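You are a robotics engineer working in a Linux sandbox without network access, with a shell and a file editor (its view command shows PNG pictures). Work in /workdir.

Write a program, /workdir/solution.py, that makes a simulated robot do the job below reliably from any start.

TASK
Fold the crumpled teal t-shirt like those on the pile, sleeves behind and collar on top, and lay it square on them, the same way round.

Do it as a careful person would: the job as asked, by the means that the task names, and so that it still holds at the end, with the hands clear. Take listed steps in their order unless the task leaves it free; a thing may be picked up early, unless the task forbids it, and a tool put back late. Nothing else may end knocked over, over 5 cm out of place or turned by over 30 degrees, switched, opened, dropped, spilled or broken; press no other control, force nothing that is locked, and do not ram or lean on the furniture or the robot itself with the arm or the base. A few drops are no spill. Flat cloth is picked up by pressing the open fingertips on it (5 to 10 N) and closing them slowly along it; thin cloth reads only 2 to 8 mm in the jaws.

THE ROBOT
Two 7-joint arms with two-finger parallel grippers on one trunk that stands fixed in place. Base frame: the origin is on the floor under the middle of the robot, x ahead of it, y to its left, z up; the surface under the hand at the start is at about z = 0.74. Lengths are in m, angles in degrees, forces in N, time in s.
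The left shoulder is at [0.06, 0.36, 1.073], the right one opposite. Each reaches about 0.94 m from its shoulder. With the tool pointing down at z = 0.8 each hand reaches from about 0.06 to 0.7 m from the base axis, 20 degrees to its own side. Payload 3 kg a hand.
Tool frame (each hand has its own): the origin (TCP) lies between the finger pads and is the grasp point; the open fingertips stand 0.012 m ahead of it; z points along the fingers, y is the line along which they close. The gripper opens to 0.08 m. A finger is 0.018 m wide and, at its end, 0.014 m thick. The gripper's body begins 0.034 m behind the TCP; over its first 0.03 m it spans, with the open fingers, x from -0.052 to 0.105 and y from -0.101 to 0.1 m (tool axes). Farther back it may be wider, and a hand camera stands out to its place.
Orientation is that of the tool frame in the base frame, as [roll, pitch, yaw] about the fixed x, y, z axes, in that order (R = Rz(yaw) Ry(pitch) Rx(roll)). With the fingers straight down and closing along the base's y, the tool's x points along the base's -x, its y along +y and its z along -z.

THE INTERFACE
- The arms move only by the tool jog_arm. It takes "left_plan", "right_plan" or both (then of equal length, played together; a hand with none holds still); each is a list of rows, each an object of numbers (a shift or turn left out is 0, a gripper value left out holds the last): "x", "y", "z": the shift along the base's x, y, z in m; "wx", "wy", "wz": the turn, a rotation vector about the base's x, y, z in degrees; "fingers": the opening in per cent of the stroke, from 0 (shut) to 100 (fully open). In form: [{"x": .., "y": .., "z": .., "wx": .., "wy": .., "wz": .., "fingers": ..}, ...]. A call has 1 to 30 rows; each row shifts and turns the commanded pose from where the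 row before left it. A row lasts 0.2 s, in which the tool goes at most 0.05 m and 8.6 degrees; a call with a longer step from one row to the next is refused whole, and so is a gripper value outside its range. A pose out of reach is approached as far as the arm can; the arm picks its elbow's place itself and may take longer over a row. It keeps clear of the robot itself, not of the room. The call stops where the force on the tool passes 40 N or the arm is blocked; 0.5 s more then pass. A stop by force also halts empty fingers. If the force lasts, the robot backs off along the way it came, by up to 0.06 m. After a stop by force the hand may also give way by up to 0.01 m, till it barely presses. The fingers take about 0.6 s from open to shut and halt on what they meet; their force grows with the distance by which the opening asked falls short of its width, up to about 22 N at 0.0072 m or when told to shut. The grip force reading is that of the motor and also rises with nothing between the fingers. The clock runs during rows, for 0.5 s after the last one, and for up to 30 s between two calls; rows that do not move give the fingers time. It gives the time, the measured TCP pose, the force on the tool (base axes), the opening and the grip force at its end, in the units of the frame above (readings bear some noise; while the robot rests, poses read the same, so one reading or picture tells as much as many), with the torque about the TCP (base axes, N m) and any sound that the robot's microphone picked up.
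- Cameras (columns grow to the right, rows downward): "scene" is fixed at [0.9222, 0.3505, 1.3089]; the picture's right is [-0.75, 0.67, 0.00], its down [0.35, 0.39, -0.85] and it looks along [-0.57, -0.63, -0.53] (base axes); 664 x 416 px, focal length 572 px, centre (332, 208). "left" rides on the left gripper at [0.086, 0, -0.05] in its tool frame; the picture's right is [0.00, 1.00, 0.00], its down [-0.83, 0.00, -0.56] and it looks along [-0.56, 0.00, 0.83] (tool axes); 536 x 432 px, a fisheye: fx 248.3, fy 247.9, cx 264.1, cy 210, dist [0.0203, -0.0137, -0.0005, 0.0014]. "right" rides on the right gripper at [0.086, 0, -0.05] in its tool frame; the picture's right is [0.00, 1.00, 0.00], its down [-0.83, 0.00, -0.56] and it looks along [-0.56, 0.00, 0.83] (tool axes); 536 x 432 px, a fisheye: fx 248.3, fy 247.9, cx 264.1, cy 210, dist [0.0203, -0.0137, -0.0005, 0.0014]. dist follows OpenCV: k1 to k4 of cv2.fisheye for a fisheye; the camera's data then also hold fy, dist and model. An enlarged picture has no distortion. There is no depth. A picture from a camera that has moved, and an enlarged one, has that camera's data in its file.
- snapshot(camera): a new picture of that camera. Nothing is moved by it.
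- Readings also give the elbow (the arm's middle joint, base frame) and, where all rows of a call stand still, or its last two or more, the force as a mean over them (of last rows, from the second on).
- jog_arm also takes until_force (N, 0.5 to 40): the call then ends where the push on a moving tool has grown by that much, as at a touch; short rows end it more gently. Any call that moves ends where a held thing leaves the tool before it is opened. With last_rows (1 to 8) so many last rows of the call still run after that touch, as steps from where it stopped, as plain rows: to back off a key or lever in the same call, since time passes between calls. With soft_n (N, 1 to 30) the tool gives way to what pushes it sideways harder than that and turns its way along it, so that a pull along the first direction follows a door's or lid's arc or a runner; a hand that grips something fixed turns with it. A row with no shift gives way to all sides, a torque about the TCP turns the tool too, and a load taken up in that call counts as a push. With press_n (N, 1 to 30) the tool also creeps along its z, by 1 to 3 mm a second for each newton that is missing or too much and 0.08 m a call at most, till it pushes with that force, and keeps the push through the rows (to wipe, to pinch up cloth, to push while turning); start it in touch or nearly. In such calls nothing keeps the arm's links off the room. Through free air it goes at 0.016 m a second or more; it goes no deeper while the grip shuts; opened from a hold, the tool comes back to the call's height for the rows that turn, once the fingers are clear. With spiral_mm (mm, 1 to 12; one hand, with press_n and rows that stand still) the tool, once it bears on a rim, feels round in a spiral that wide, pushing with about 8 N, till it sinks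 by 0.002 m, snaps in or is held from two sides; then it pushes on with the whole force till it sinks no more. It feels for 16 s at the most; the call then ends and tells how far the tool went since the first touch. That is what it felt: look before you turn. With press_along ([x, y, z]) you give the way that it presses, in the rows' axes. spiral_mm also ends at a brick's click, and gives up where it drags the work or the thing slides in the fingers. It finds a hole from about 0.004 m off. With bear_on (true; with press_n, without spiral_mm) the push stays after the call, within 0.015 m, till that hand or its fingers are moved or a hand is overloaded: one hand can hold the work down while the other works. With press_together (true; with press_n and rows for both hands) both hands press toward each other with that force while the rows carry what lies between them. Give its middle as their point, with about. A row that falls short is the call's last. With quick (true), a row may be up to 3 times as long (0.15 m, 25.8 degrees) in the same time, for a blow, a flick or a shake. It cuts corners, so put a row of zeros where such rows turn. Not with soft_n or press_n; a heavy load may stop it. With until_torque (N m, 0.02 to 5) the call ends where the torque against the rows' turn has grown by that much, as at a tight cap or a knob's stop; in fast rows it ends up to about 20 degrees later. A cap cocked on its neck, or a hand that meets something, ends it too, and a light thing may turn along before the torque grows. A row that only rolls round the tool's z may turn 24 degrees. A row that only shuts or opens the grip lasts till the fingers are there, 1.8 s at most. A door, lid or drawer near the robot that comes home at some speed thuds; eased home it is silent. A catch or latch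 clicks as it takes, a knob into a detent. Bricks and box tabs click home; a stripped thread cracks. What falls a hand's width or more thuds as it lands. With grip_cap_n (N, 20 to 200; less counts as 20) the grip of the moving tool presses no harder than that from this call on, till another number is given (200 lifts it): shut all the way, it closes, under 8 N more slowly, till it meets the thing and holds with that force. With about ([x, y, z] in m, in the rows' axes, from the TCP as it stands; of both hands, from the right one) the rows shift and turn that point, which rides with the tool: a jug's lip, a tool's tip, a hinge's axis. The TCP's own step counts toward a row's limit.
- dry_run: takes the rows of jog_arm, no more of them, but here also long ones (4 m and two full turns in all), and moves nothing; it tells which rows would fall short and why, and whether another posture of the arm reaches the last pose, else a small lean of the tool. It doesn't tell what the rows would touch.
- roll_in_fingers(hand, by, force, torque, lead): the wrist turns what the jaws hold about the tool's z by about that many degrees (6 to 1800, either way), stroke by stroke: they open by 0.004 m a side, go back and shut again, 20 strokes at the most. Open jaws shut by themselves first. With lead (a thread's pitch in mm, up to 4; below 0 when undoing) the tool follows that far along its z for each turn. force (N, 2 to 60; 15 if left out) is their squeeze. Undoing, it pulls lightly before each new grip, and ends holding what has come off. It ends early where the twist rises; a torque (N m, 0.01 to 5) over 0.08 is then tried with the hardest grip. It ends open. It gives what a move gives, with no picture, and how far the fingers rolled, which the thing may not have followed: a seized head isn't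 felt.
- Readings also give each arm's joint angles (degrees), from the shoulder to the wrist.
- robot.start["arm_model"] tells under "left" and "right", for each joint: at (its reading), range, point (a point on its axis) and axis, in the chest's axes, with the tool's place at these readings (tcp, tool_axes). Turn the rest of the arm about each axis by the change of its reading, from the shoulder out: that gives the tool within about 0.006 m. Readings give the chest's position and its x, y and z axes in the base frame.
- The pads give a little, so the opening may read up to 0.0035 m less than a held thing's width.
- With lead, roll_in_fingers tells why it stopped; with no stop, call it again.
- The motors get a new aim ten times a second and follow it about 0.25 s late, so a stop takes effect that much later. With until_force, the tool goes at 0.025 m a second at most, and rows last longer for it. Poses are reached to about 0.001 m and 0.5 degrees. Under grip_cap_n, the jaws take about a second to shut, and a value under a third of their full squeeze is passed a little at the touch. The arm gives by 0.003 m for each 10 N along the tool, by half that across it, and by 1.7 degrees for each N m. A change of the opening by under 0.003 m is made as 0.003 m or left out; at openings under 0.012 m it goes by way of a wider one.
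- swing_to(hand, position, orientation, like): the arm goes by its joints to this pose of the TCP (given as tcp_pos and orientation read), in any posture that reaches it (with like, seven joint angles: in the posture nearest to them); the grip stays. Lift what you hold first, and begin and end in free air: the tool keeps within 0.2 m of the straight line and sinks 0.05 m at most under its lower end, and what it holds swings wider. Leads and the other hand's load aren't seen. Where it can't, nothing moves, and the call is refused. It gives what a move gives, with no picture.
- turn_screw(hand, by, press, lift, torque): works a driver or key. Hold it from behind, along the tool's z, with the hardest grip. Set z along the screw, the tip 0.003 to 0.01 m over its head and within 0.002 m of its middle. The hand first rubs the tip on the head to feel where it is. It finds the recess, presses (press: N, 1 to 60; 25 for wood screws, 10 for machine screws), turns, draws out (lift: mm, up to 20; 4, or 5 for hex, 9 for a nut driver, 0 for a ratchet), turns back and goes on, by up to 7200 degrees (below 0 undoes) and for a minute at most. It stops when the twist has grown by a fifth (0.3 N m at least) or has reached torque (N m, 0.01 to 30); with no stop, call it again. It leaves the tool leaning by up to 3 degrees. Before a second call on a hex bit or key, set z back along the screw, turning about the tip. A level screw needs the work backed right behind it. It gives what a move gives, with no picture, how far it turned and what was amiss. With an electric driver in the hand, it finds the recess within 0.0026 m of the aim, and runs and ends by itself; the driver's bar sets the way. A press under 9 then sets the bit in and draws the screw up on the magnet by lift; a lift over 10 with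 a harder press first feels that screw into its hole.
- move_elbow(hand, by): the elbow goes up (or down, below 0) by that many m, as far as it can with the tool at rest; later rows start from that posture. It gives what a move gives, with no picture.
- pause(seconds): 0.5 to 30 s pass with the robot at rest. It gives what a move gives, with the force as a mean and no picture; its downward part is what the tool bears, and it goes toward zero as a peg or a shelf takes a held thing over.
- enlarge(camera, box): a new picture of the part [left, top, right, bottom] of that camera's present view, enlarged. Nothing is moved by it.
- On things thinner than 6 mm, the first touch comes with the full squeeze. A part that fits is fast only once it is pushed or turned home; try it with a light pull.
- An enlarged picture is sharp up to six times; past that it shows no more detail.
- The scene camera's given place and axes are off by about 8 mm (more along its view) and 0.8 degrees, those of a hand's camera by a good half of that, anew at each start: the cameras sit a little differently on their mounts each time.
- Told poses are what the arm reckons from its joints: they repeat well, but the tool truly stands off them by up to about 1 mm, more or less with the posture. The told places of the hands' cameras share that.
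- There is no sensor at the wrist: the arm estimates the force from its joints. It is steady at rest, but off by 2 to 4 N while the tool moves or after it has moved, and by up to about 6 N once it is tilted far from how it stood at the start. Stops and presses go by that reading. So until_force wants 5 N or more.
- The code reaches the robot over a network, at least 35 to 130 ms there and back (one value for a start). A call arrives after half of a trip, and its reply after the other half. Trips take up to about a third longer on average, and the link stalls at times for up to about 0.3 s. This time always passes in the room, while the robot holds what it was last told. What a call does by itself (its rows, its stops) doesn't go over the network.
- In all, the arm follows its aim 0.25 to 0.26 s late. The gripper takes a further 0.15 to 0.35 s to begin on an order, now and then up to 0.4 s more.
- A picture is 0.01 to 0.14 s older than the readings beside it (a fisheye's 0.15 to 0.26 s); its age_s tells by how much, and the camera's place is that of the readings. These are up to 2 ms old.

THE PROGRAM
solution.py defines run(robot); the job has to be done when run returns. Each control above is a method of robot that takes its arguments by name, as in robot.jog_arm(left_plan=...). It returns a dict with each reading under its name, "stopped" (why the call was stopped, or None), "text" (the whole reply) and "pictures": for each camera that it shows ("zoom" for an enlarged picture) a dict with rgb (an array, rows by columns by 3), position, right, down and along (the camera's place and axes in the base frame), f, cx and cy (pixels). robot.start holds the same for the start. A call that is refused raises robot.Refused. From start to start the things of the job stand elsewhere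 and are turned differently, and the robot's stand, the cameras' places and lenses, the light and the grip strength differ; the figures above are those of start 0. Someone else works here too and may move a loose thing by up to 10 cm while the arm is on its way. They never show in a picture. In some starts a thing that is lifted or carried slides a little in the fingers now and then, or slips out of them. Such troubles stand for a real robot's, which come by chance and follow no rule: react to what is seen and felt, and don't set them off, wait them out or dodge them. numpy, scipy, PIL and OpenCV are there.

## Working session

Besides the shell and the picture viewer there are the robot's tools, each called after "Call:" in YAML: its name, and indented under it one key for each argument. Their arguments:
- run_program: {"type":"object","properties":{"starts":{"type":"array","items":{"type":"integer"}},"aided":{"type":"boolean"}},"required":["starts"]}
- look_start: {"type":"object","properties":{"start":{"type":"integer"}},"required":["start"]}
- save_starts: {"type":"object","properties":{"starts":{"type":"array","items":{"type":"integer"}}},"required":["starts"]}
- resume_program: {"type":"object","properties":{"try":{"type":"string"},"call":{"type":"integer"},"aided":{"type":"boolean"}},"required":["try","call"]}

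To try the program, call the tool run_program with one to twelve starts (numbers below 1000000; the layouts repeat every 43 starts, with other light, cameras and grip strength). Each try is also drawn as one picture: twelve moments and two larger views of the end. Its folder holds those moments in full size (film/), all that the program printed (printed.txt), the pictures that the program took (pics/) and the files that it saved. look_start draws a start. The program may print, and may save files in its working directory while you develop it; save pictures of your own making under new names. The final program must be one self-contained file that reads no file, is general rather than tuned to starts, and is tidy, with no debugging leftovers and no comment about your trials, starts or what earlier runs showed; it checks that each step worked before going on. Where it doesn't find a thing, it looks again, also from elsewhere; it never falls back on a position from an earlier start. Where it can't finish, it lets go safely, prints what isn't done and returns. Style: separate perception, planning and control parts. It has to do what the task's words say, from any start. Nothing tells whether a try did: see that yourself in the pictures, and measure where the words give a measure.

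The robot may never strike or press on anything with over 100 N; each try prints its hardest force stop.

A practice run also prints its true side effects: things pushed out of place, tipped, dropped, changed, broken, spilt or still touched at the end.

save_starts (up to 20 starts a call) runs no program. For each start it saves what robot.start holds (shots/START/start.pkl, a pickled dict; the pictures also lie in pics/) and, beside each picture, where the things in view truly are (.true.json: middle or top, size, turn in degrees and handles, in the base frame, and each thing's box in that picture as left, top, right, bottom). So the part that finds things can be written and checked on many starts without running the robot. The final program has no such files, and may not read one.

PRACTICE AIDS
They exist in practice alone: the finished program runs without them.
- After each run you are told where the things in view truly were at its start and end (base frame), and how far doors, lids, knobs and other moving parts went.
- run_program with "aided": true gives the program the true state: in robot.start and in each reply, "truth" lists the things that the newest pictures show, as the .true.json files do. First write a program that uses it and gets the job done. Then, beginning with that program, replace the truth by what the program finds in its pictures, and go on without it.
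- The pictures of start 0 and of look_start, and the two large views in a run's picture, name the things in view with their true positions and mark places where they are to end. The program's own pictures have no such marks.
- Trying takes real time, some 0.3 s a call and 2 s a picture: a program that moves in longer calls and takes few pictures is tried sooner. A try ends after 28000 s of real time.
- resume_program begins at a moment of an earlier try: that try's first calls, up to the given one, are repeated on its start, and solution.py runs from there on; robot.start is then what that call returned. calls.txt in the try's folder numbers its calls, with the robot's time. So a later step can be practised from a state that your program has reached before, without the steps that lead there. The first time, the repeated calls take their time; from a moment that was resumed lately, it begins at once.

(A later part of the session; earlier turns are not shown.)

View /workdir/view/m_right0.png

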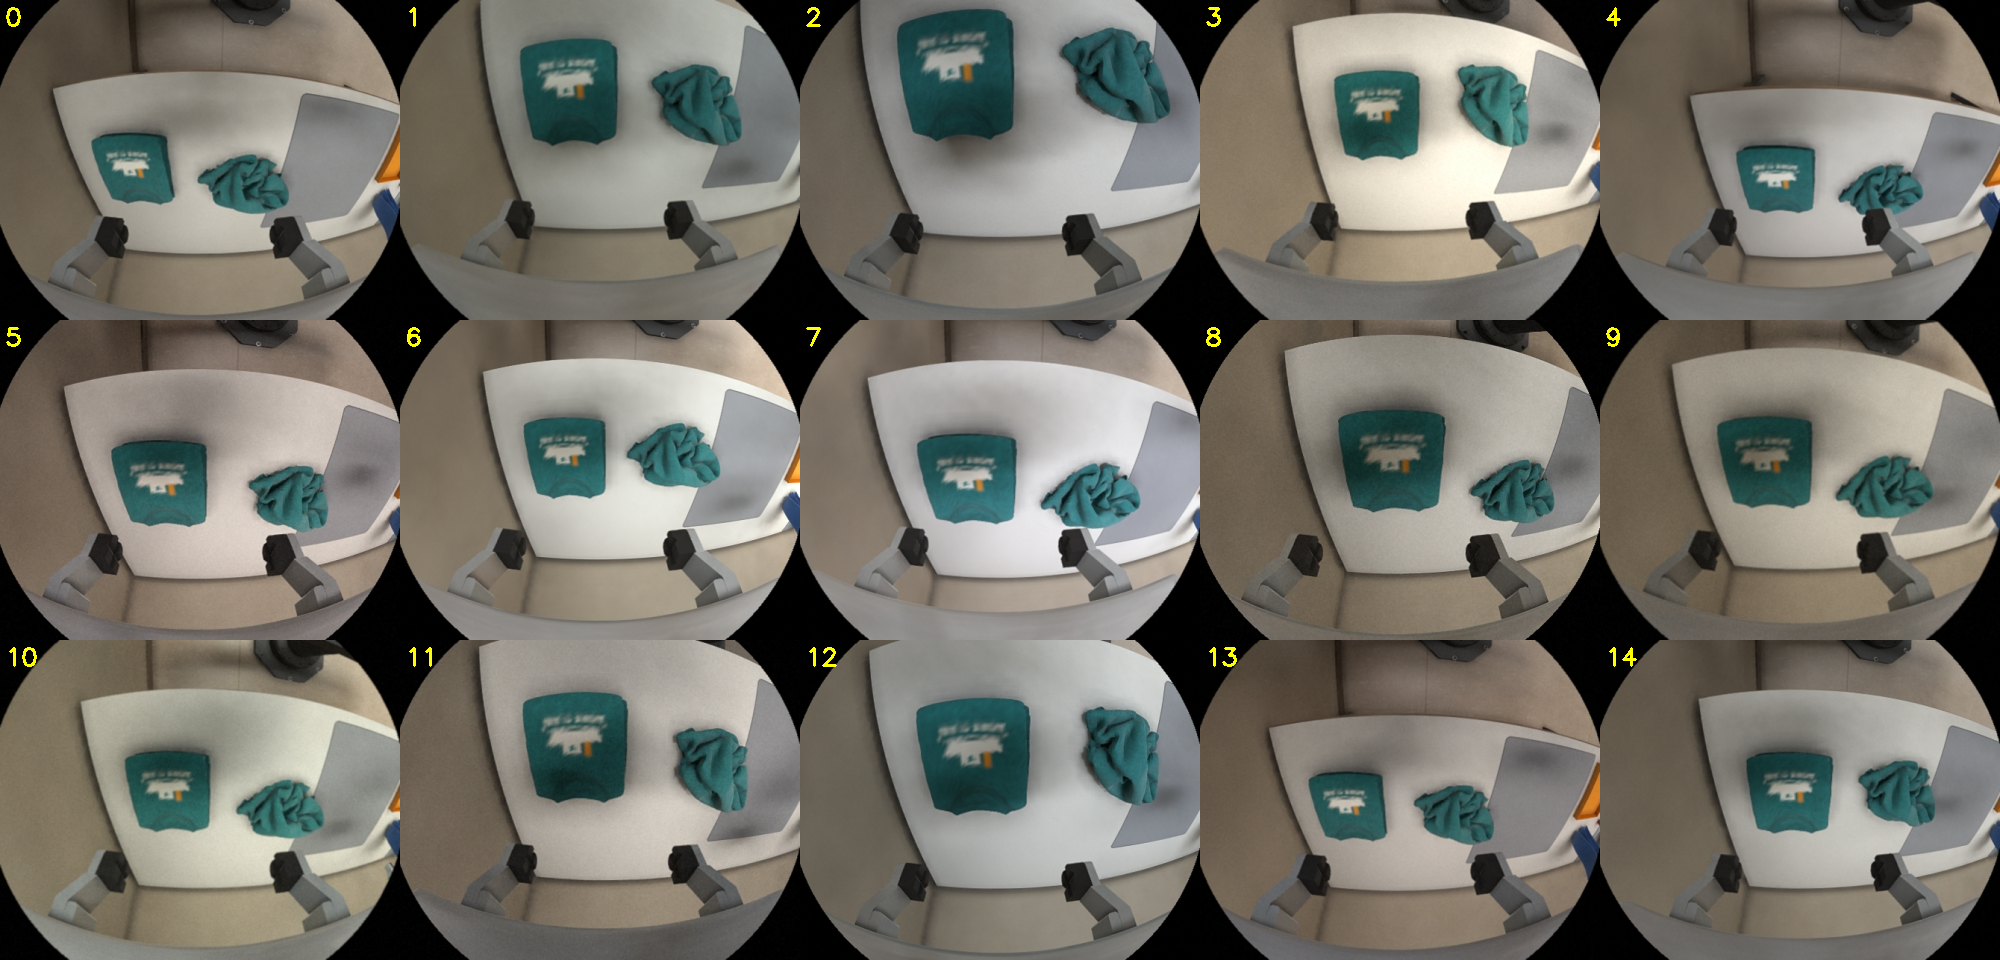

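View /workdir/view/m_left0.png

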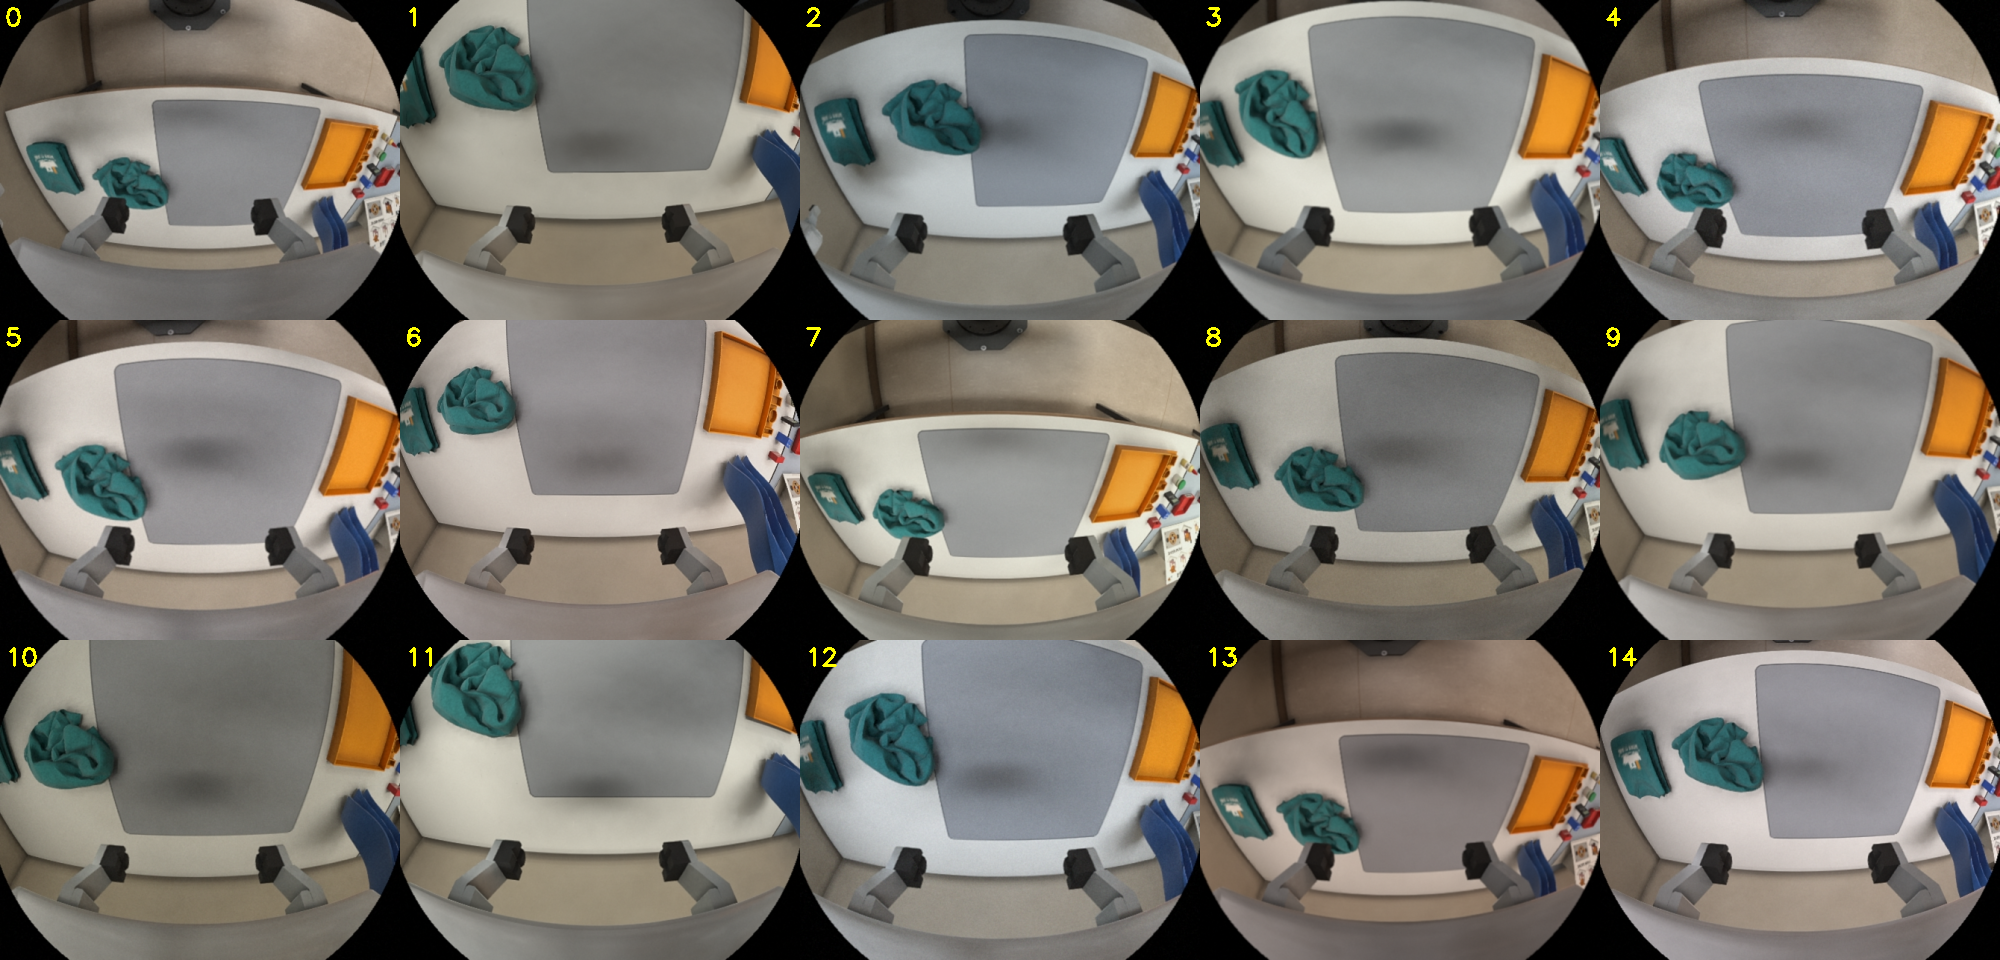

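View /workdir/view/m_scene0.png

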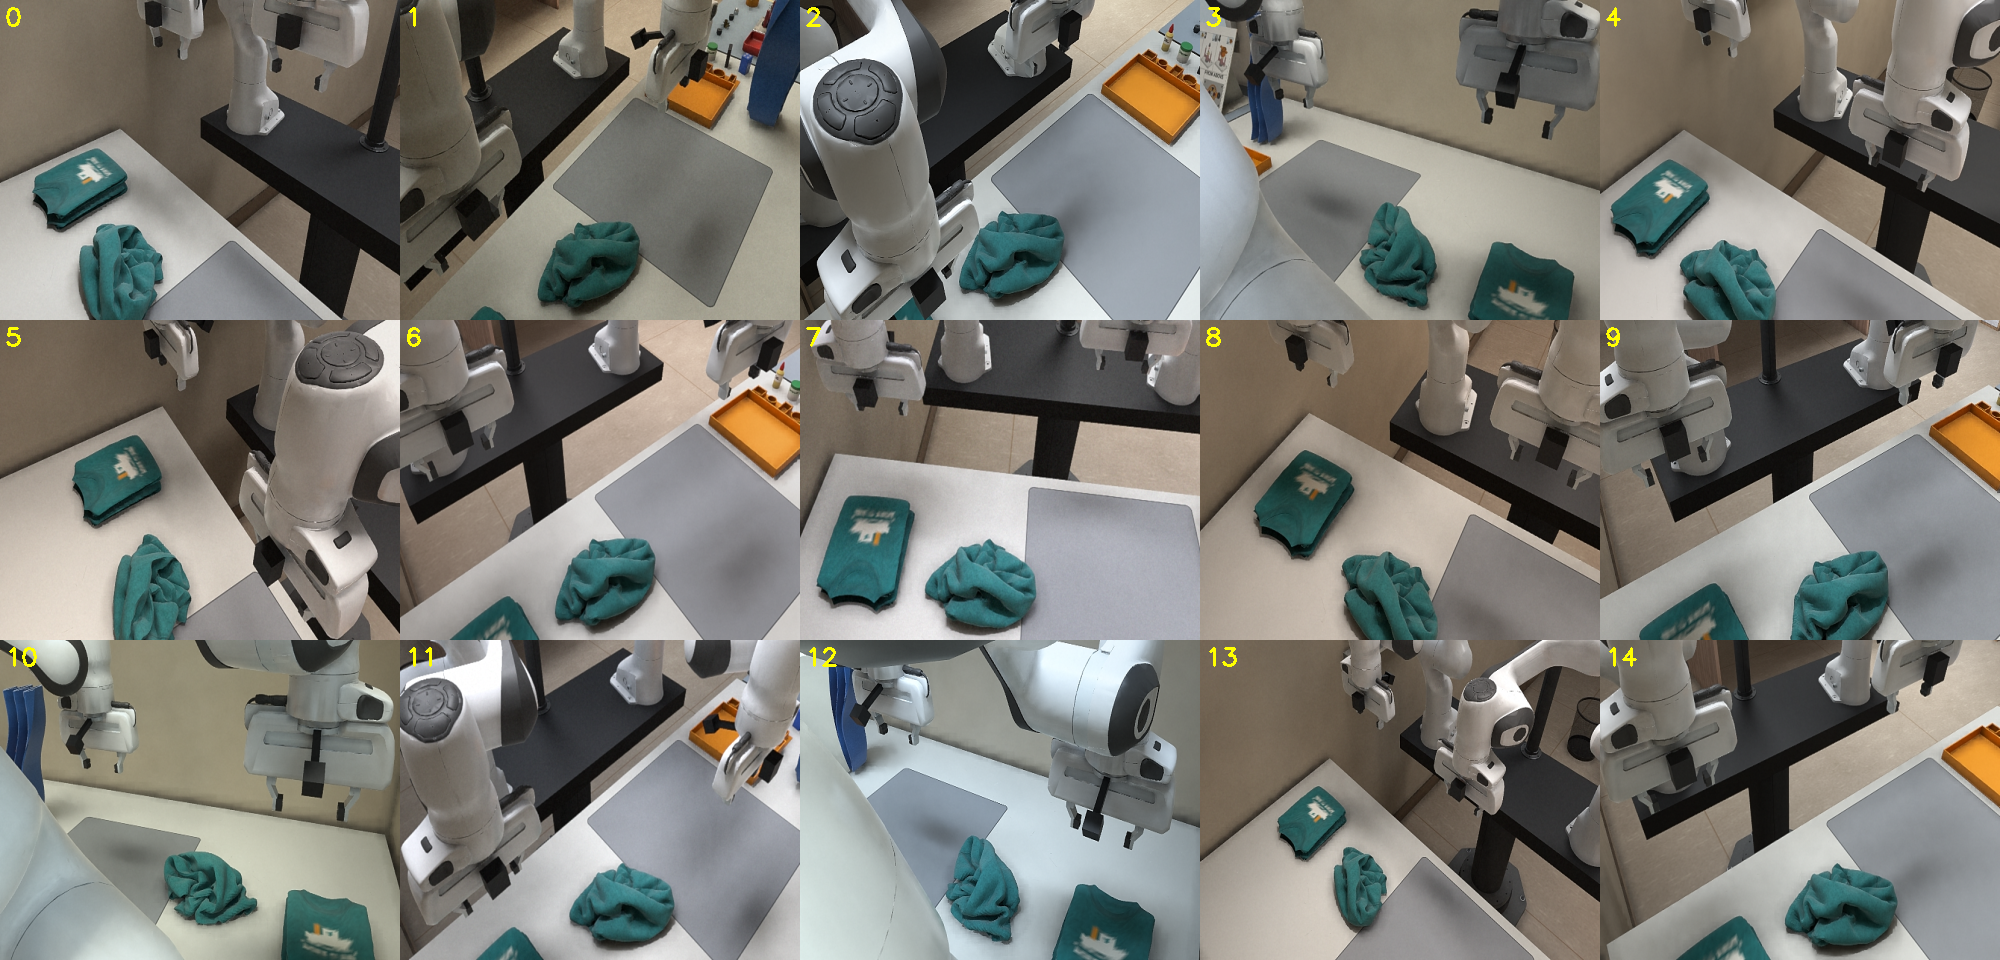

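```bash
cd /workdir; cat > tools/an.py <<'E'
import pickle,numpy as np,cv2,json,sys
ref=None
for s in list(range(45))+[86]:
    for cam in ['right','left','scene']:
        T=[t for t in json.load(open(f'shots/{s}/pics/000_{cam}.true.json'))['things'] if t['name']=='teal t-shirt']
        if T: break
    t=T[0]
    P=np.array(t['own_corners']+[t['neck']])-t['centre']
    if ref is None: ref=P
    z=(P[:,0]+1j*P[:,1]); r=ref[:,0]+1j*ref[:,1]
    a=np.angle((z*r.conj()).sum())
    d=pickle.load(open(f'shots/{s}/start.pkl','rb'))
    print(s,round(np.degrees(a)),np.abs(z-r*np.exp(1j*a)).round(3),t['top_z'],d['pictures']['scene']['position'], d['left_tcp_pos'],d['right_tcp_pos'])
E
python3 tools/an.py
cat > tools/geo.py <<'E'
import numpy as np, cv2
def project(pic,P):
    d=P-np.asarray(pic['position'])
    x=d@np.asarray(pic['right']);y=d@np.asarray(pic['down']);z=d@np.asarray(pic['along'])
    if pic.get('model')=='fisheye':
        r=np.hypot(x,y)+1e-12;t=np.arctan2(r,z);k=pic['dist']
        td=t*(1+k[0]*t**2+k[1]*t**4+k[2]*t**6+k[3]*t**8)
        return np.stack([pic['cx']+pic['f']*td*x/r,pic['cy']+pic['fy']*td*y/r],-1)
    z=np.maximum(z,1e-3)
    return np.stack([pic['cx']+pic['f']*x/z,pic['cy']+pic['f']*y/z],-1)
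def top(pic,z=0.74,x0=0.1,x1=1.1,y0=-0.85,y1=0.7,res=0.002):
    xs=np.arange(x1,x0,-res);ys=np.arange(y1,y0,-res)
    X,Y=np.meshgrid(xs,ys,indexing='ij')
    uv=project(pic,np.stack([X,Y,np.full_like(X,z)],-1)).astype(np.float32)
    return cv2.remap(pic['rgb'],uv[...,0],uv[...,1],cv2.INTER_CUBIC)
def grid(im,x1=1.1,y1=0.7,res=0.002,step=0.1):
    im=im.copy()
    for x in np.arange(np.ceil((x1-im.shape[0]*res)/step)*step,x1,step):
        r=int(round((x1-x)/res)); im[min(r,im.shape[0]-1),::4]=(0,255,255); cv2.putText(im,f'{x:.1f}',(0,r),0,0.4,(0,0,255),1)
    for y in np.arange(np.ceil((y1-im.shape[1]*res)/step)*step,y1,step):
        c=int(round((y1-y)/res)); im[::4,min(c,im.shape[1]-1)]=(0,255,255); cv2.putText(im,f'{y:.1f}',(c,10),0,0.4,(0,0,255),1)
    return im
E
python3 -c "
import sys;sys.path.insert(0,'tools')
from geo import *
import pickle
R=[]
for s in [0,2,10]:
    d=pickle.load(open(f'shots/{s}/start.pkl','rb'))
    R.append(np.hstack([grid(top(d['pictures'][c])[:,:,::-1]) for c in ['left','right']]))
cv2.imwrite('view/a.png',np.vstack(R))
"
```

```text
0 0 [0. 0. 0. 0. 0.] 0.827 [0.9222 0.3505 1.3089] [0.4089, 0.037, 1.091] [0.4453, -0.286, 1.0594]
1 -11 [0.001 0.    0.001 0.    0.001] 0.827 [ 0.819  -0.5642  1.4446] [0.5738, 0.0128, 1.0408] [0.4835, -0.4396, 1.0575]
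2 -4 [0.001 0.001 0.001 0.001 0.001] 0.827 [ 0.7629 -0.377   1.4688] [0.4071, 0.0539, 1.0854] [0.5297, -0.3323, 1.0136]
3 -26 [0.001 0.001 0.001 0.001 0.001] 0.827 [-0.0674 -0.5561  1.3096] [0.4818, 0.0551, 1.0305] [0.4706, -0.4508, 1.0911]
4 22 [0.001 0.    0.    0.001 0.001] 0.827 [0.9819 0.1958 1.4283] [0.4798, 0.0725, 1.013] [0.4199, -0.4445, 1.048]
5 -12 [0.001 0.    0.001 0.001 0.   ] 0.827 [0.7352 0.308  1.4592] [0.4945, 0.1378, 1.014] [0.4429, -0.3267, 1.0169]
6 6 [0.002 0.001 0.001 0.001 0.001] 0.826 [ 0.9818 -0.4401  1.4859] [0.6803, 0.1323, 1.094] [0.5125, -0.3769, 1.093]
7 19 [0.001 0.001 0.001 0.001 0.001] 0.826 [ 1.0229 -0.1311  1.5224] [0.4058, 0.0599, 1.0551] [0.5102, -0.4431, 1.0031]
8 5 [0.    0.001 0.001 0.001 0.002] 0.827 [ 0.8669 -0.0462  1.4616] [0.4087, -0.0393, 1.0527] [0.3982, -0.5404, 1.0115]
9 21 [0.001 0.001 0.001 0.    0.001] 0.827 [ 0.9168 -0.5576  1.4109] [0.5398, -0.029, 1.0625] [0.4314, -0.4913, 1.0376]
10 8 [0.001 0.001 0.001 0.    0.001] 0.827 [-0.1168 -0.5289  1.2881] [0.5892, -0.0305, 1.002] [0.3889, -0.5306, 1.065]
11 -23 [0.001 0.001 0.001 0.001 0.002] 0.827 [ 0.8063 -0.5772  1.5236] [0.6365, -0.0159, 1.0181] [0.4607, -0.5018, 1.0289]
12 -26 [0.    0.001 0.001 0.    0.001] 0.827 [-0.0581 -0.4914  1.375 ] [0.4796, 0.0728, 1.0406] [0.46, -0.4098, 1.0084]
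13 -11 [0.002 0.001 0.001 0.001 0.001] 0.827 [1.0695 0.3679 1.7446] [0.4825, 0.0562, 1.0454] [0.4859, -0.32, 1.0851]
14 -10 [0.001 0.001 0.001 0.001 0.001] 0.826 [ 0.9545 -0.5034  1.4425] [0.5738, 0.024, 1.0941] [0.496, -0.4234, 1.0572]
15 12 [0.001 0.    0.002 0.001 0.002] 0.827 [0.9074 0.1655 1.4265] [0.6727, 0.0308, 1.0088] [0.4796, -0.4077, 1.0783]
16 -6 [0.    0.001 0.    0.001 0.001] 0.827 [0.8606 0.3579 1.4322] [0.5961, 0.1419, 1.0834] [0.5354, -0.4185, 1.007]
17 1 [0.001 0.001 0.001 0.    0.001] 0.827 [0.8698 0.2377 1.48  ] [0.4084, 0.0425, 1.0757] [0.457, -0.4076, 1.042]
18 1 [0.001 0.001 0.001 0.    0.001] 0.827 [0.9886 0.256  1.3148] [0.6913, 0.0399, 1.0089] [0.4157, -0.3709, 1.0563]
19 -12 [0.    0.    0.001 0.001 0.001] 0.827 [ 0.8846 -0.4489  1.5103] [0.4851, -0.0234, 1.0844] [0.4359, -0.4243, 1.0418]
20 6 [0.001 0.001 0.001 0.    0.001] 0.827 [0.7744 0.2838 1.4269] [0.4083, 0.0459, 1.0898] [0.4414, -0.3704, 1.0503]
21 -11 [0.001 0.001 0.001 0.001 0.001] 0.827 [ 0.8673 -0.4338  1.519 ] [0.6205, -0.0099, 1.0138] [0.4384, -0.4772, 1.0738]
22 -20 [0.001 0.001 0.    0.001 0.001] 0.827 [0.7465 0.2774 1.4118] [0.4074, 0.0513, 1.0733] [0.5931, -0.3635, 1.0188]
23 13 [0.001 0.    0.001 0.001 0.   ] 0.827 [0.9345 0.4269 1.3754] [0.5196, 0.158, 1.1007] [0.4344, -0.2954, 1.0815]
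24 -20 [0.001 0.001 0.    0.001 0.001] 0.827 [ 0.8737 -0.1102  1.5603] [0.5894, 0.1126, 1.0988] [0.3883, -0.3501, 1.0993]
25 16 [0.001 0.001 0.001 0.    0.001] 0.827 [ 0.9294 -0.0064  1.4772] [0.4835, -0.0432, 1.0248] [0.4655, -0.4678, 1.0865]
26 14 [0.001 0.    0.001 0.    0.001] 0.827 [0.8214 0.2006 1.4494] [0.5646, 0.0385, 1.0935] [0.4622, -0.4232, 1.0388]
27 -4 [0.001 0.001 0.001 0.    0.001] 0.827 [ 0.7793 -0.4532  1.4585] [0.4768, -0.09, 0.9975] [0.413, -0.5019, 1.0517]
28 11 [0.001 0.001 0.001 0.001 0.002] 0.827 [ 0.9757 -0.2705  1.5292] [0.6526, 0.0374, 1.0251] [0.5004, -0.4419, 1.0933]
29 21 [0.001 0.001 0.    0.    0.001] 0.827 [ 0.5817 -0.5684  1.5005] [0.4855, 0.0048, 1.0537] [0.3711, -0.3563, 1.074]
30 10 [0.001 0.001 0.001 0.001 0.001] 0.827 [0.312  0.4441 1.3606] [0.6205, 0.1005, 1.0812] [0.4668, -0.3541, 1.1014]
31 -12 [0.001 0.001 0.001 0.001 0.001] 0.827 [ 0.9279 -0.569   1.383 ] [0.4853, -0.0015, 1.0626] [0.3638, -0.3829, 1.0749]
32 -12 [0.001 0.001 0.001 0.001 0.001] 0.827 [ 0.8032 -0.497   1.4286] [0.4836, 0.0394, 0.9994] [0.406, -0.4354, 1.0248]
33 14 [0.001 0.    0.001 0.    0.001] 0.827 [0.4794 0.4601 1.3199] [0.6931, 0.0298, 1.0103] [0.3749, -0.3546, 1.0769]
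34 -23 [0.    0.    0.    0.001 0.   ] 0.827 [1.0173 0.2817 1.3486] [0.4834, 0.0427, 1.031] [0.4688, -0.4647, 1.0594]
35 -26 [0.001 0.001 0.001 0.001 0.001] 0.827 [0.5187 0.3835 1.3568] [0.5498, 0.031, 1.0127] [0.493, -0.4399, 1.0744]
36 -9 [0.001 0.001 0.001 0.    0.001] 0.827 [ 0.8299 -0.0424  1.5132] [0.484, 0.0383, 1.031] [0.5249, -0.4486, 1.0493]
37 6 [0.001 0.001 0.001 0.    0.001] 0.827 [ 0.8691 -0.4536  1.3552] [0.4837, 0.0391, 0.999] [0.4587, -0.339, 1.1026]
38 -16 [0.001 0.001 0.    0.001 0.001] 0.827 [-0.04   -0.5956  1.3801] [0.4081, -0.0453, 1.0536] [0.4527, -0.5324, 1.0568]
39 -6 [0.    0.001 0.001 0.001 0.001] 0.827 [0.9202 0.3156 1.3476] [0.6091, 0.1189, 1.0656] [0.3879, -0.3959, 1.0439]
40 4 [0.001 0.001 0.    0.001 0.001] 0.827 [0.6983 0.157  1.511 ] [0.4083, -0.0428, 1.1031] [0.3779, -0.5553, 1.0208]
41 7 [0.001 0.001 0.001 0.001 0.001] 0.827 [ 0.7101 -0.6234  1.5261] [0.6513, -0.0075, 1.0487] [0.3909, -0.4545, 1.0118]
42 -22 [0.    0.001 0.001 0.    0.001] 0.827 [-0.041  -0.5511  1.4109] [0.4083, -0.0439, 1.0904] [0.4872, -0.4783, 1.0842]
43 0 [0.001 0.    0.001 0.    0.001] 0.827 [0.8074 0.2489 1.5189] [0.5982, 0.12, 1.0318] [0.5208, -0.4548, 1.0551]
44 -11 [0.001 0.    0.002 0.    0.001] 0.827 [0.6846 0.2521 1.285 ] [0.4825, -0.0511, 1.0245] [0.4102, -0.5323, 1.0501]
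86 0 [0.001 0.    0.001 0.    0.001] 0.827 [0.9649 0.2005 1.4286] [0.4779, 0.0842, 1.0817] [0.3871, -0.3688, 1.0316]
```

View /workdir/view/a.png

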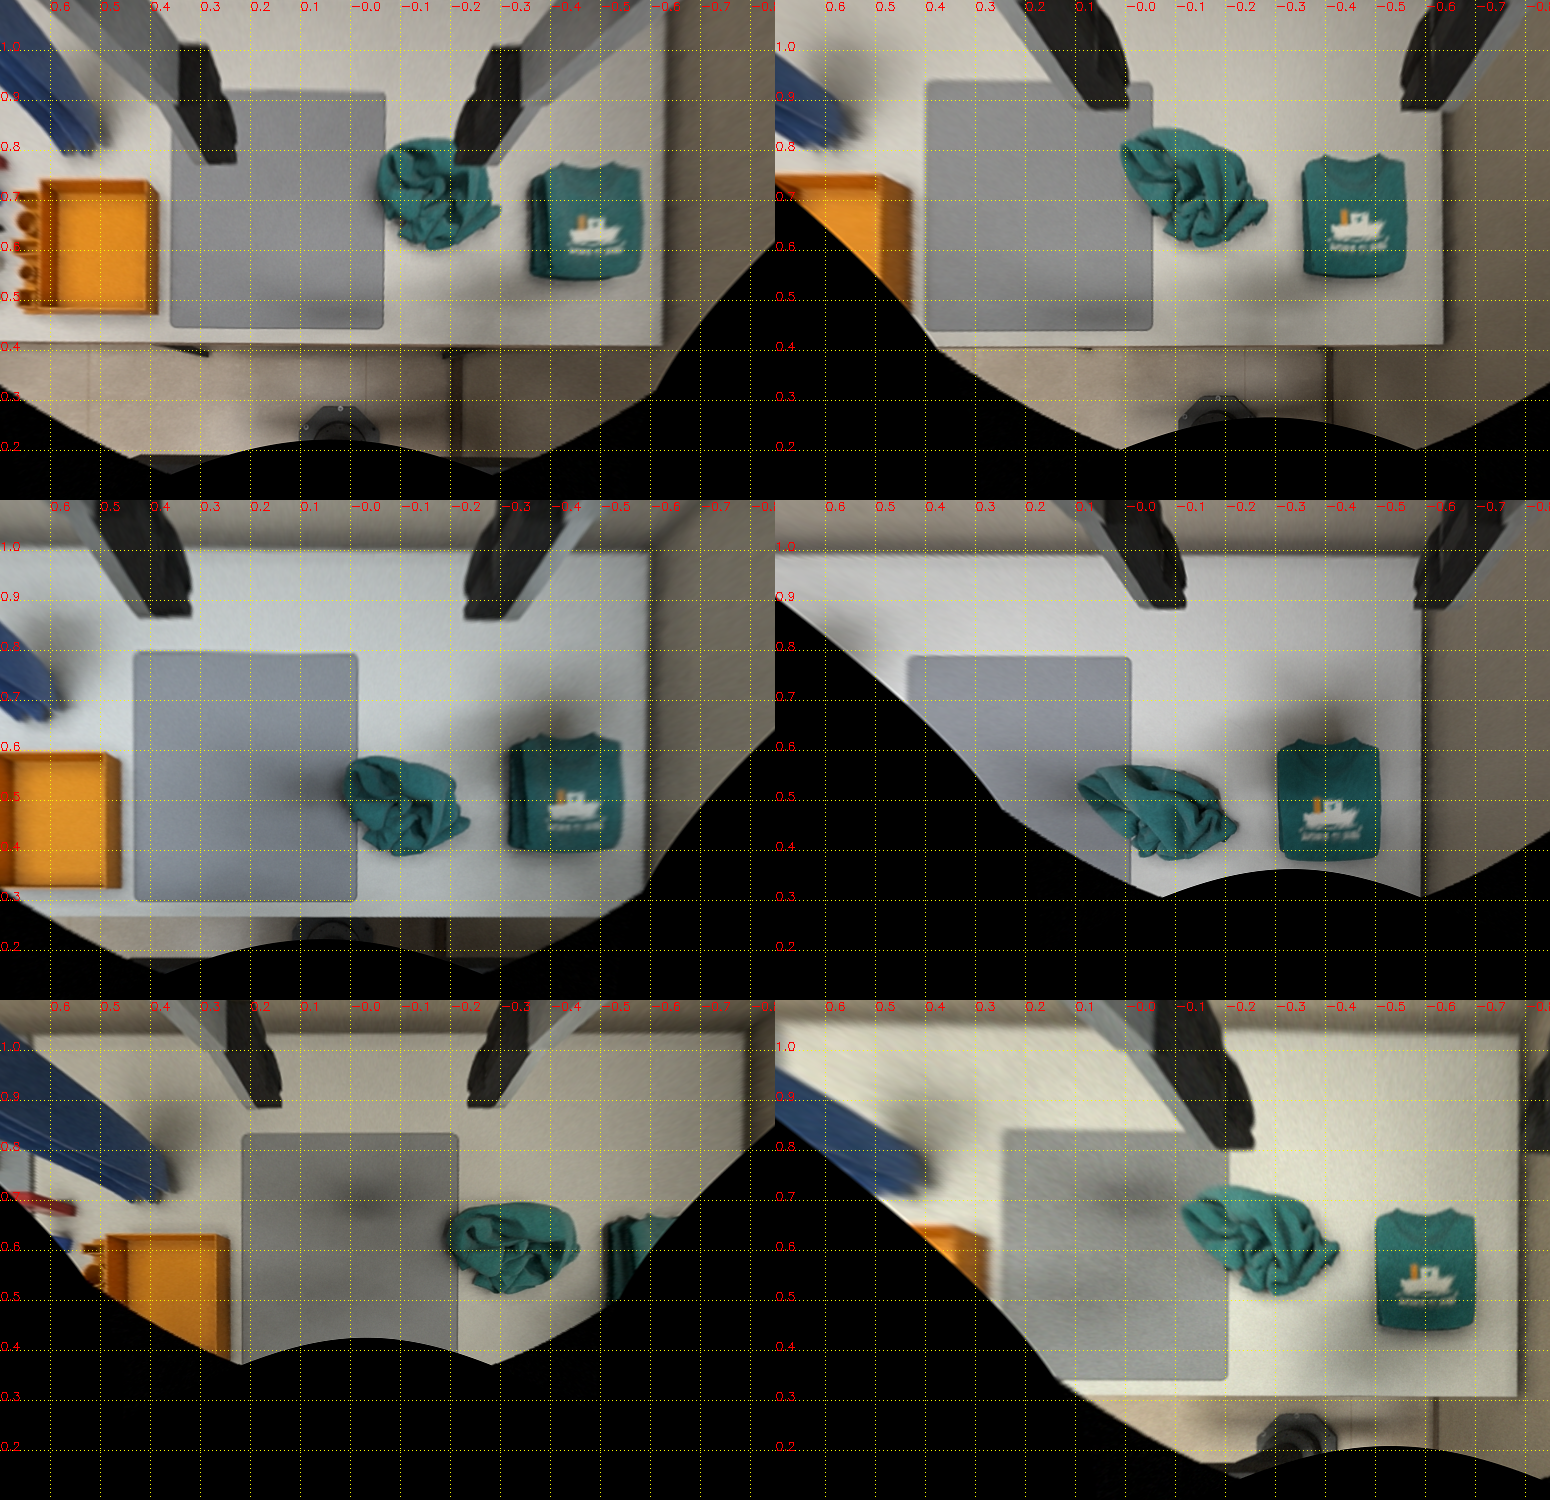

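```bash
cd /workdir; mkdir -p src; cat > src/dev.py <<'E'
import time, pickle, numpy as np, cv2
from scipy.spatial.transform import Rotation as Rot
DOWN = Rot.from_euler('xyz', [180, 0, 180], degrees=True)
def down(yaw=0, tilt=0):
    return Rot.from_euler('z', yaw, degrees=True) * DOWN * Rot.from_euler('y', tilt, degrees=True)
class Dev:
    def __init__(s, robot):
        s.r = robot; s.last = robot.start; s.n = 0; s.t0 = time.time()
    def pos(s, h): return np.array(s.last[h + '_tcp_pos'], float)
    def rot(s, h): return Rot.from_euler('xyz', s.last[h + '_orientation'], degrees=True)
    def log(s, tag=''):
        l = s.last
        print(f"[{tag}] t={l['time']} wall={time.time()-s.t0:.0f} stop={l['stopped']}", ' '.join(f"{h[0]}:{l[h+'_tcp_pos']} w={l[h+'_grip_width']} F={l[h+'_wrist_force']}" for h in ('left', 'right')), flush=True)
    def jog(s, **k):
        s.last = s.r.jog_arm(**k); return s.last
    def rows(s, h, p, R, n, fingers=None):
        dp = (np.array(p) - s.pos(h)) / n
        dw = np.degrees((R * s.rot(h).inv()).as_rotvec()) / n
        row = dict(zip(('x', 'y', 'z', 'wx', 'wy', 'wz'), map(float, [*dp, *dw])))
        if fingers is not None: row['fingers'] = fingers
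        return [dict(row) for _ in range(n)]
    def go(s, step=0.045, tag='go', **goals):
        kw = {k: goals.pop(k) for k in list(goals) if k not in ('left', 'right')}
        n = 1; G = {}
        for h, g in goals.items():
            p = s.pos(h) if g[0] is None else np.array(g[0], float)
            R = s.rot(h) if len(g) < 2 or g[1] is None else g[1]
            G[h] = (p, R, g[2] if len(g) > 2 else None)
            n = max(n, int(np.ceil(np.linalg.norm(p - s.pos(h)) / step)), int(np.ceil(np.degrees((R * s.rot(h).inv()).magnitude()) / 8.4)))
        P = {h + '_plan': s.rows(h, g[0], g[1], n, g[2]) for h, g in G.items()}
        for i in range(0, n, 30):
            s.jog(**{k: v[i:i + 30] for k, v in P.items()}, **kw)
            if s.last['stopped']: break
        s.log(tag); return s.last
    def snap(s, cam, name=None):
        r = s.r.snapshot(camera=cam)
        pic = dict(r['pictures'][cam]); pic['truth'] = r.get('truth')
        pickle.dump(pic, open(f'{name or s.n}_{cam}.pkl', 'wb')); s.n += 1
        return pic
    def zoom(s, cam, box, name=None):
        r = s.r.enlarge(camera=cam, box=box)
        pic = dict(r['pictures']['zoom']); pic['truth'] = r.get('truth')
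        pickle.dump(pic, open(f'{name or s.n}_{cam}z.pkl', 'wb')); s.n += 1
        return pic
E
cat > exp.py <<'E'
def run(robot):
    d = Dev(robot)
    print(robot.start.get('truth'))
    r = d.go(left=([0.45, 0.25, 1.05], down()), right=([0.56, -0.497, 0.97], down()))
    print(r['text']); print(r.keys(), r['pictures'].keys())
    d.snap('right', 'pile'); d.zoom('right', [130, 0, 400, 220], 'pile')
    d.log('snaps')
    d.go(right=([0.58, -0.208, 0.97], down()))
    d.snap('right', 'heap'); d.zoom('right', [130, 0, 400, 220], 'heap')
    print(robot.dry_run(right_plan=[dict(x=0.1), dict(x=0.1), dict(x=0.1), dict(z=0.4), dict(z=0.3)]))
    d.go(right=([0.52, -0.208, 0.85], down()))
    d.go(right=([0.52, -0.208, 0.775], down()), step=0.02)
    d.jog(right_plan=[dict(fingers=0)]); d.log('shut'); print(d.last['text'])
    d.go(right=([0.52, -0.208, 0.95], down()))
    d.go(right=([0.52, -0.15, 1.3], down()))
    d.snap('scene'); d.snap('left'); d.snap('right')
    d.log('end')
E
cat src/dev.py exp.py > solution.py
```

```text
(no output)
```

Call:
run_program:
  starts: [1]
  aided: true

```text
start 1: the program ran to its end; ended at 14 s after 15 calls; force stops 0; side effects: ts tee is still touched; picture: runs/005_start1/film.png
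truly, at the start (base frame, m): teal t-shirt middle [0.52, -0.208, 0.766], its own corners (two of the hem, then the upper outer ends) [[0.454, -0.302, 0.742], [0.462, -0.128, 0.747], [0.515, -0.166, 0.741], [0.51, -0.253, 0.741]], the middle of its top edge [0.543, -0.141, 0.751], 22% lying open; folded teal t-shirt middle [0.5, -0.497, 0.771], turned -89.0 degrees; folded teal t-shirt middle [0.51, -0.493, 0.75], turned -91.0 degrees
truly, at the end (base frame, m): teal t-shirt middle [0.527, -0.148, 1.227], its own corners (two of the hem, then the upper outer ends) [[0.494, -0.217, 1.115], [0.456, -0.088, 1.171], [0.503, -0.15, 1.241], [0.536, -0.186, 1.107]], the middle of its top edge [0.579, -0.148, 1.137], 15% lying open
t': 'row 3, 4, 5 (row 3: the arm is stretched; short by 0.034 m and 0.0 degrees; no clear posture reaches the last pose from here)', 'truth': [{'name': 'teal t-shirt', 'centre': [0.52, -0.208, 0.766], 'corners': [[0.435, -0.154, 0.756], [0.461, -0.331, 0.757], [0.584, -0.239, 0.76], [0.582, -0.107, 0.784]], 'top_z': 0.827, 'own_corners': [[0.454, -0.302, 0.742], [0.462, -0.128, 0.747], [0.515, -0.166, 0.741], [0.51, -0.253, 0.741]], 'lies_open': 0.22, 'neck': [0.543, -0.141, 0.751]}, {'name': 'folded teal t-shirt', 'centre': [0.5, -0.497, 0.771], 'size': [0.189, 0.229, 0.021], 'yaw': -89.0, 'tilt': 0, 'foot_top_z': [0.761, 0.782]}, {'name': 'folded teal t-shirt', 'centre': [0.51, -0.493, 0.75], 'size': [0.189, 0.229, 0.021], 'yaw': -91.0, 'tilt': 0, 'foot_top_z': [0.738, 0.762]}], 'pictures': {}}
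[go] t=5.7 wall=5 stop=None l:[0.45, 0.2496, 1.0499] w=0.08 F=[1.6, 0.9, 0.4] r:[0.5199, -0.2077, 0.8501] w=0.08 F=[0.1, -0.3, -1.6]
[go] t=7.1 wall=8 stop=None l:[0.4502, 0.2495, 1.0499] w=0.08 F=[1.5, 1.2, 0.3] r:[0.5204, -0.2087, 0.7741] w=0.08 F=[-0.4, -0.6, 0.0]
[shut] t=10.5 wall=22 stop=None l:[0.4502, 0.2496, 1.0499] w=0.08 F=[1.5, 1.3, -0.2] r:[0.5199, -0.2089, 0.7743] w=0.0096 F=[-0.2, -0.1, -0.9]
time: 10.5
left_tcp_pos: [0.4502, 0.2496, 1.0499]
left_orientation: [180.0, -0.1, 179.9]
left_wrist_force: [1.5, 1.3, -0.2]
left_mean force: [1.45, 1.28, -0.06]
left_wrist_torque: [0.13, 0.27, -0.07]
left_grip_width: 0.08
left_finger_force: 0.2
left_joint angles: [18.2, -23.4, -2.3, 146.2, -1.1, 57.3, 16.6]
left_elbow: [0.0141, 0.3791, 1.3958]
right_tcp_pos: [0.5199, -0.2089, 0.7743]
right_orientation: [180.0, -0.1, 179.9]
right_wrist_force: [-0.2, -0.1, -0.9]
right_mean force: [-0.75, -0.77, -0.78]
right_wrist_torque: [0.1, -0.03, -0.01]
right_grip_width: 0.0096
right_finger_force: 34.2
right_joint angles: [8.8, 25.0, 7.6, 138.4, -10.8, 17.2, 26.2]
right_elbow: [0.264, -0.3169, 1.325]
right joints allow a turn about the tool's z of: [140.0, -270.0]
chest position: [-0.0, 0.0001, 1.073]
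chest axes: [[1.0, 0.0, 0.0], [0.0, 1.0, 0.0], [0.0, 0.0, 1.0]]
[go] t=11.8 wall=29 stop=None l:[0.4503, 0.2495, 1.0498] w=0.08 F=[1.5, 1.2, 0.0] r:[0.5198, -0.2088, 0.9498] w=0.0095 F=[0.2, 0.5, -3.3]
[go] t=14.1 wall=38 stop=None l:[0.4501, 0.2495, 1.0499] w=0.08 F=[2.5, 0.6, -0.8] r:[0.5197, -0.1488, 1.3005] w=0.0095 F=[0.2, -0.8, -2.6]
[end] t=14.1 wall=41 stop=None l:[0.4501, 0.2495, 1.0499] w=0.08 F=[2.5, 0.6, -0.8] r:[0.5197, -0.1488, 1.3005] w=0.0095 F=[0.2, -0.8, -2.6]
```

```bash
cd /workdir; ls -R runs/005_start1; cat runs/005_start1/calls.txt; cat runs/005_start1/printed.txt | cut -c1-300 | head -40
```

```text
runs/005_start1:
4_scene.pkl
5_left.pkl
6_right.pkl
calls.txt
film
film.png
heap_right.pkl
heap_rightz.pkl
pics
pile_right.pkl
pile_rightz.pkl
printed.txt
solution.py

runs/005_start1/film:
00_0s.png
01_0s.png
02_6s.png
03_6s.png
04_6s.png
05_12s.png
06_12s.png
07_14s.png
08_14s.png
09_14s.png
10_14s.png
11_14s.png

runs/005_start1/pics:
000_left.json
000_left.png
000_right.json
000_right.png
000_scene.json
000_scene.png
002_right.json
002_right.png
003_zoom.json
003_zoom.png
005_right.json
005_right.png
006_zoom.json
006_zoom.png
015_scene.json
015_scene.png
016_left.json
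016_left.png
017_right.json
017_right.png
1 1.9 s jog_arm
2 2.0 s snapshot
3 2.2 s enlarge
4 4.2 s jog_arm
5 4.3 s snapshot
6 4.4 s enlarge
7 4.5 s dry_run
8 5.7 s jog_arm
9 7.1 s jog_arm
10 10.5 s jog_arm
11 11.8 s jog_arm
12 14.1 s jog_arm
13 14.2 s snapshot
14 14.2 s snapshot
15 14.4 s snapshot
[{'name': 'teal t-shirt', 'centre': [0.52, -0.208, 0.766], 'corners': [[0.435, -0.154, 0.756], [0.461, -0.331, 0.757], [0.584, -0.239, 0.76], [0.582, -0.107, 0.784]], 'top_z': 0.827, 'own_corners': [[0.454, -0.302, 0.742], [0.462, -0.128, 0.747], [0.515, -0.166, 0.741], [0.51, -0.253, 0.741]], 'lies
[go] t=1.9 wall=1 stop=None l:[0.4498, 0.25, 1.0497] w=0.08 F=[-0.2, 1.2, 0.1] r:[0.5602, -0.4968, 0.9697] w=0.08 F=[-0.8, -1.1, -1.2]
time: 1.9
left_tcp_pos: [0.4498, 0.25, 1.0497]
left_orientation: [-179.9, 0.0, 180.0]
left_wrist_force: [-0.2, 1.2, 0.1]
left_wrist_torque: [0.2, 0.08, 0.11]
left_grip_width: 0.08
left_finger_force: 0.1
left_joint angles: [18.2, -23.5, -2.3, 146.4, -1.0, 57.1, 16.6]
left_elbow: [0.0131, 0.379, 1.3959]
right_tcp_pos: [0.5602, -0.4968, 0.9697]
right_orientation: [180.0, -0.1, -179.9]
right_wrist_force: [-0.8, -1.1, -1.2]
right_wrist_torque: [0.14, -0.22, 0.0]
right_grip_width: 0.08
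right_finger_force: 0.1
right_joint angles: [-13.5, 2.8, -1.9, 131.3, 0.1, 46.1, -15.5]
right_elbow: [0.1539, -0.3851, 1.3851]
left joints allow a turn about the tool's z of: [270.0, -110.0]
right joints allow a turn about the tool's z of: [130.0, -190.0]
chest position: [-0.0, 0.0002, 1.073]
chest axes: [[1.0, 0.0002, 0.0], [-0.0002, 1.0, -0.0001], [0.0, 0.0001, 1.0]]
dict_keys(['stopped', 'text', 'time', 'left_tcp_pos', 'left_orientation', 'left_wrist_force', 'left_wrist_torque', 'left_grip_width', 'left_finger_force', 'left_joint angles', 'left_elbow', 'right_tcp_pos', 'right_orientation', 'right_wrist_force', 'right_wrist_torque', 'right_grip_width', 'right_fi
[snaps] t=1.9 wall=2 stop=None l:[0.4498, 0.25, 1.0497] w=0.08 F=[-0.2, 1.2, 0.1] r:[0.5602, -0.4968, 0.9697] w=0.08 F=[-0.8, -1.1, -1.2]
[go] t=4.2 wall=3 stop=None l:[0.4501, 0.2496, 1.0499] w=0.08 F=[1.5, 1.4, 1.0] r:[0.5796, -0.2077, 0.9703] w=0.08 F=[-1.0, -0.4, -1.7]
{'stopped': None, 'text': 'right hand would fall short: row 3, 4, 5 (row 3: the arm is stretched; short by 0.034 m and 0.0 degrees; no clear posture reaches the last pose from here)', 'right hand would fall short': 'row 3, 4, 5 (row 3: the arm is stretched; short by 0.034 m and 0.0 degrees; no clear
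[go] t=5.7 wall=5 stop=None l:[0.45, 0.2496, 1.0499] w=0.08 F=[1.6, 0.9, 0.4] r:[0.5199, -0.2077, 0.8501] w=0.08 F=[0.1, -0.3, -1.6]
[go] t=7.1 wall=8 stop=None l:[0.4502, 0.2495, 1.0499] w=0.08 F=[1.5, 1.2, 0.3] r:[0.5204, -0.2087, 0.7741] w=0.08 F=[-0.4, -0.6, 0.0]
[shut] t=10.5 wall=22 stop=None l:[0.4502, 0.2496, 1.0499] w=0.08 F=[1.5, 1.3, -0.2] r:[0.5199, -0.2089, 0.7743] w=0.0096 F=[-0.2, -0.1, -0.9]
time: 10.5
left_tcp_pos: [0.4502, 0.2496, 1.0499]
left_orientation: [180.0, -0.1, 179.9]
left_wrist_force: [1.5, 1.3, -0.2]
left_mean force: [1.45, 1.28, -0.06]
left_wrist_torque: [0.13, 0.27, -0.07]
left_grip_width: 0.08
left_finger_force: 0.2
left_joint angles: [18.2, -23.4, -2.3, 146.2, -1.1, 57.3, 16.6]
left_elbow: [0.0141, 0.3791, 1.3958]
```

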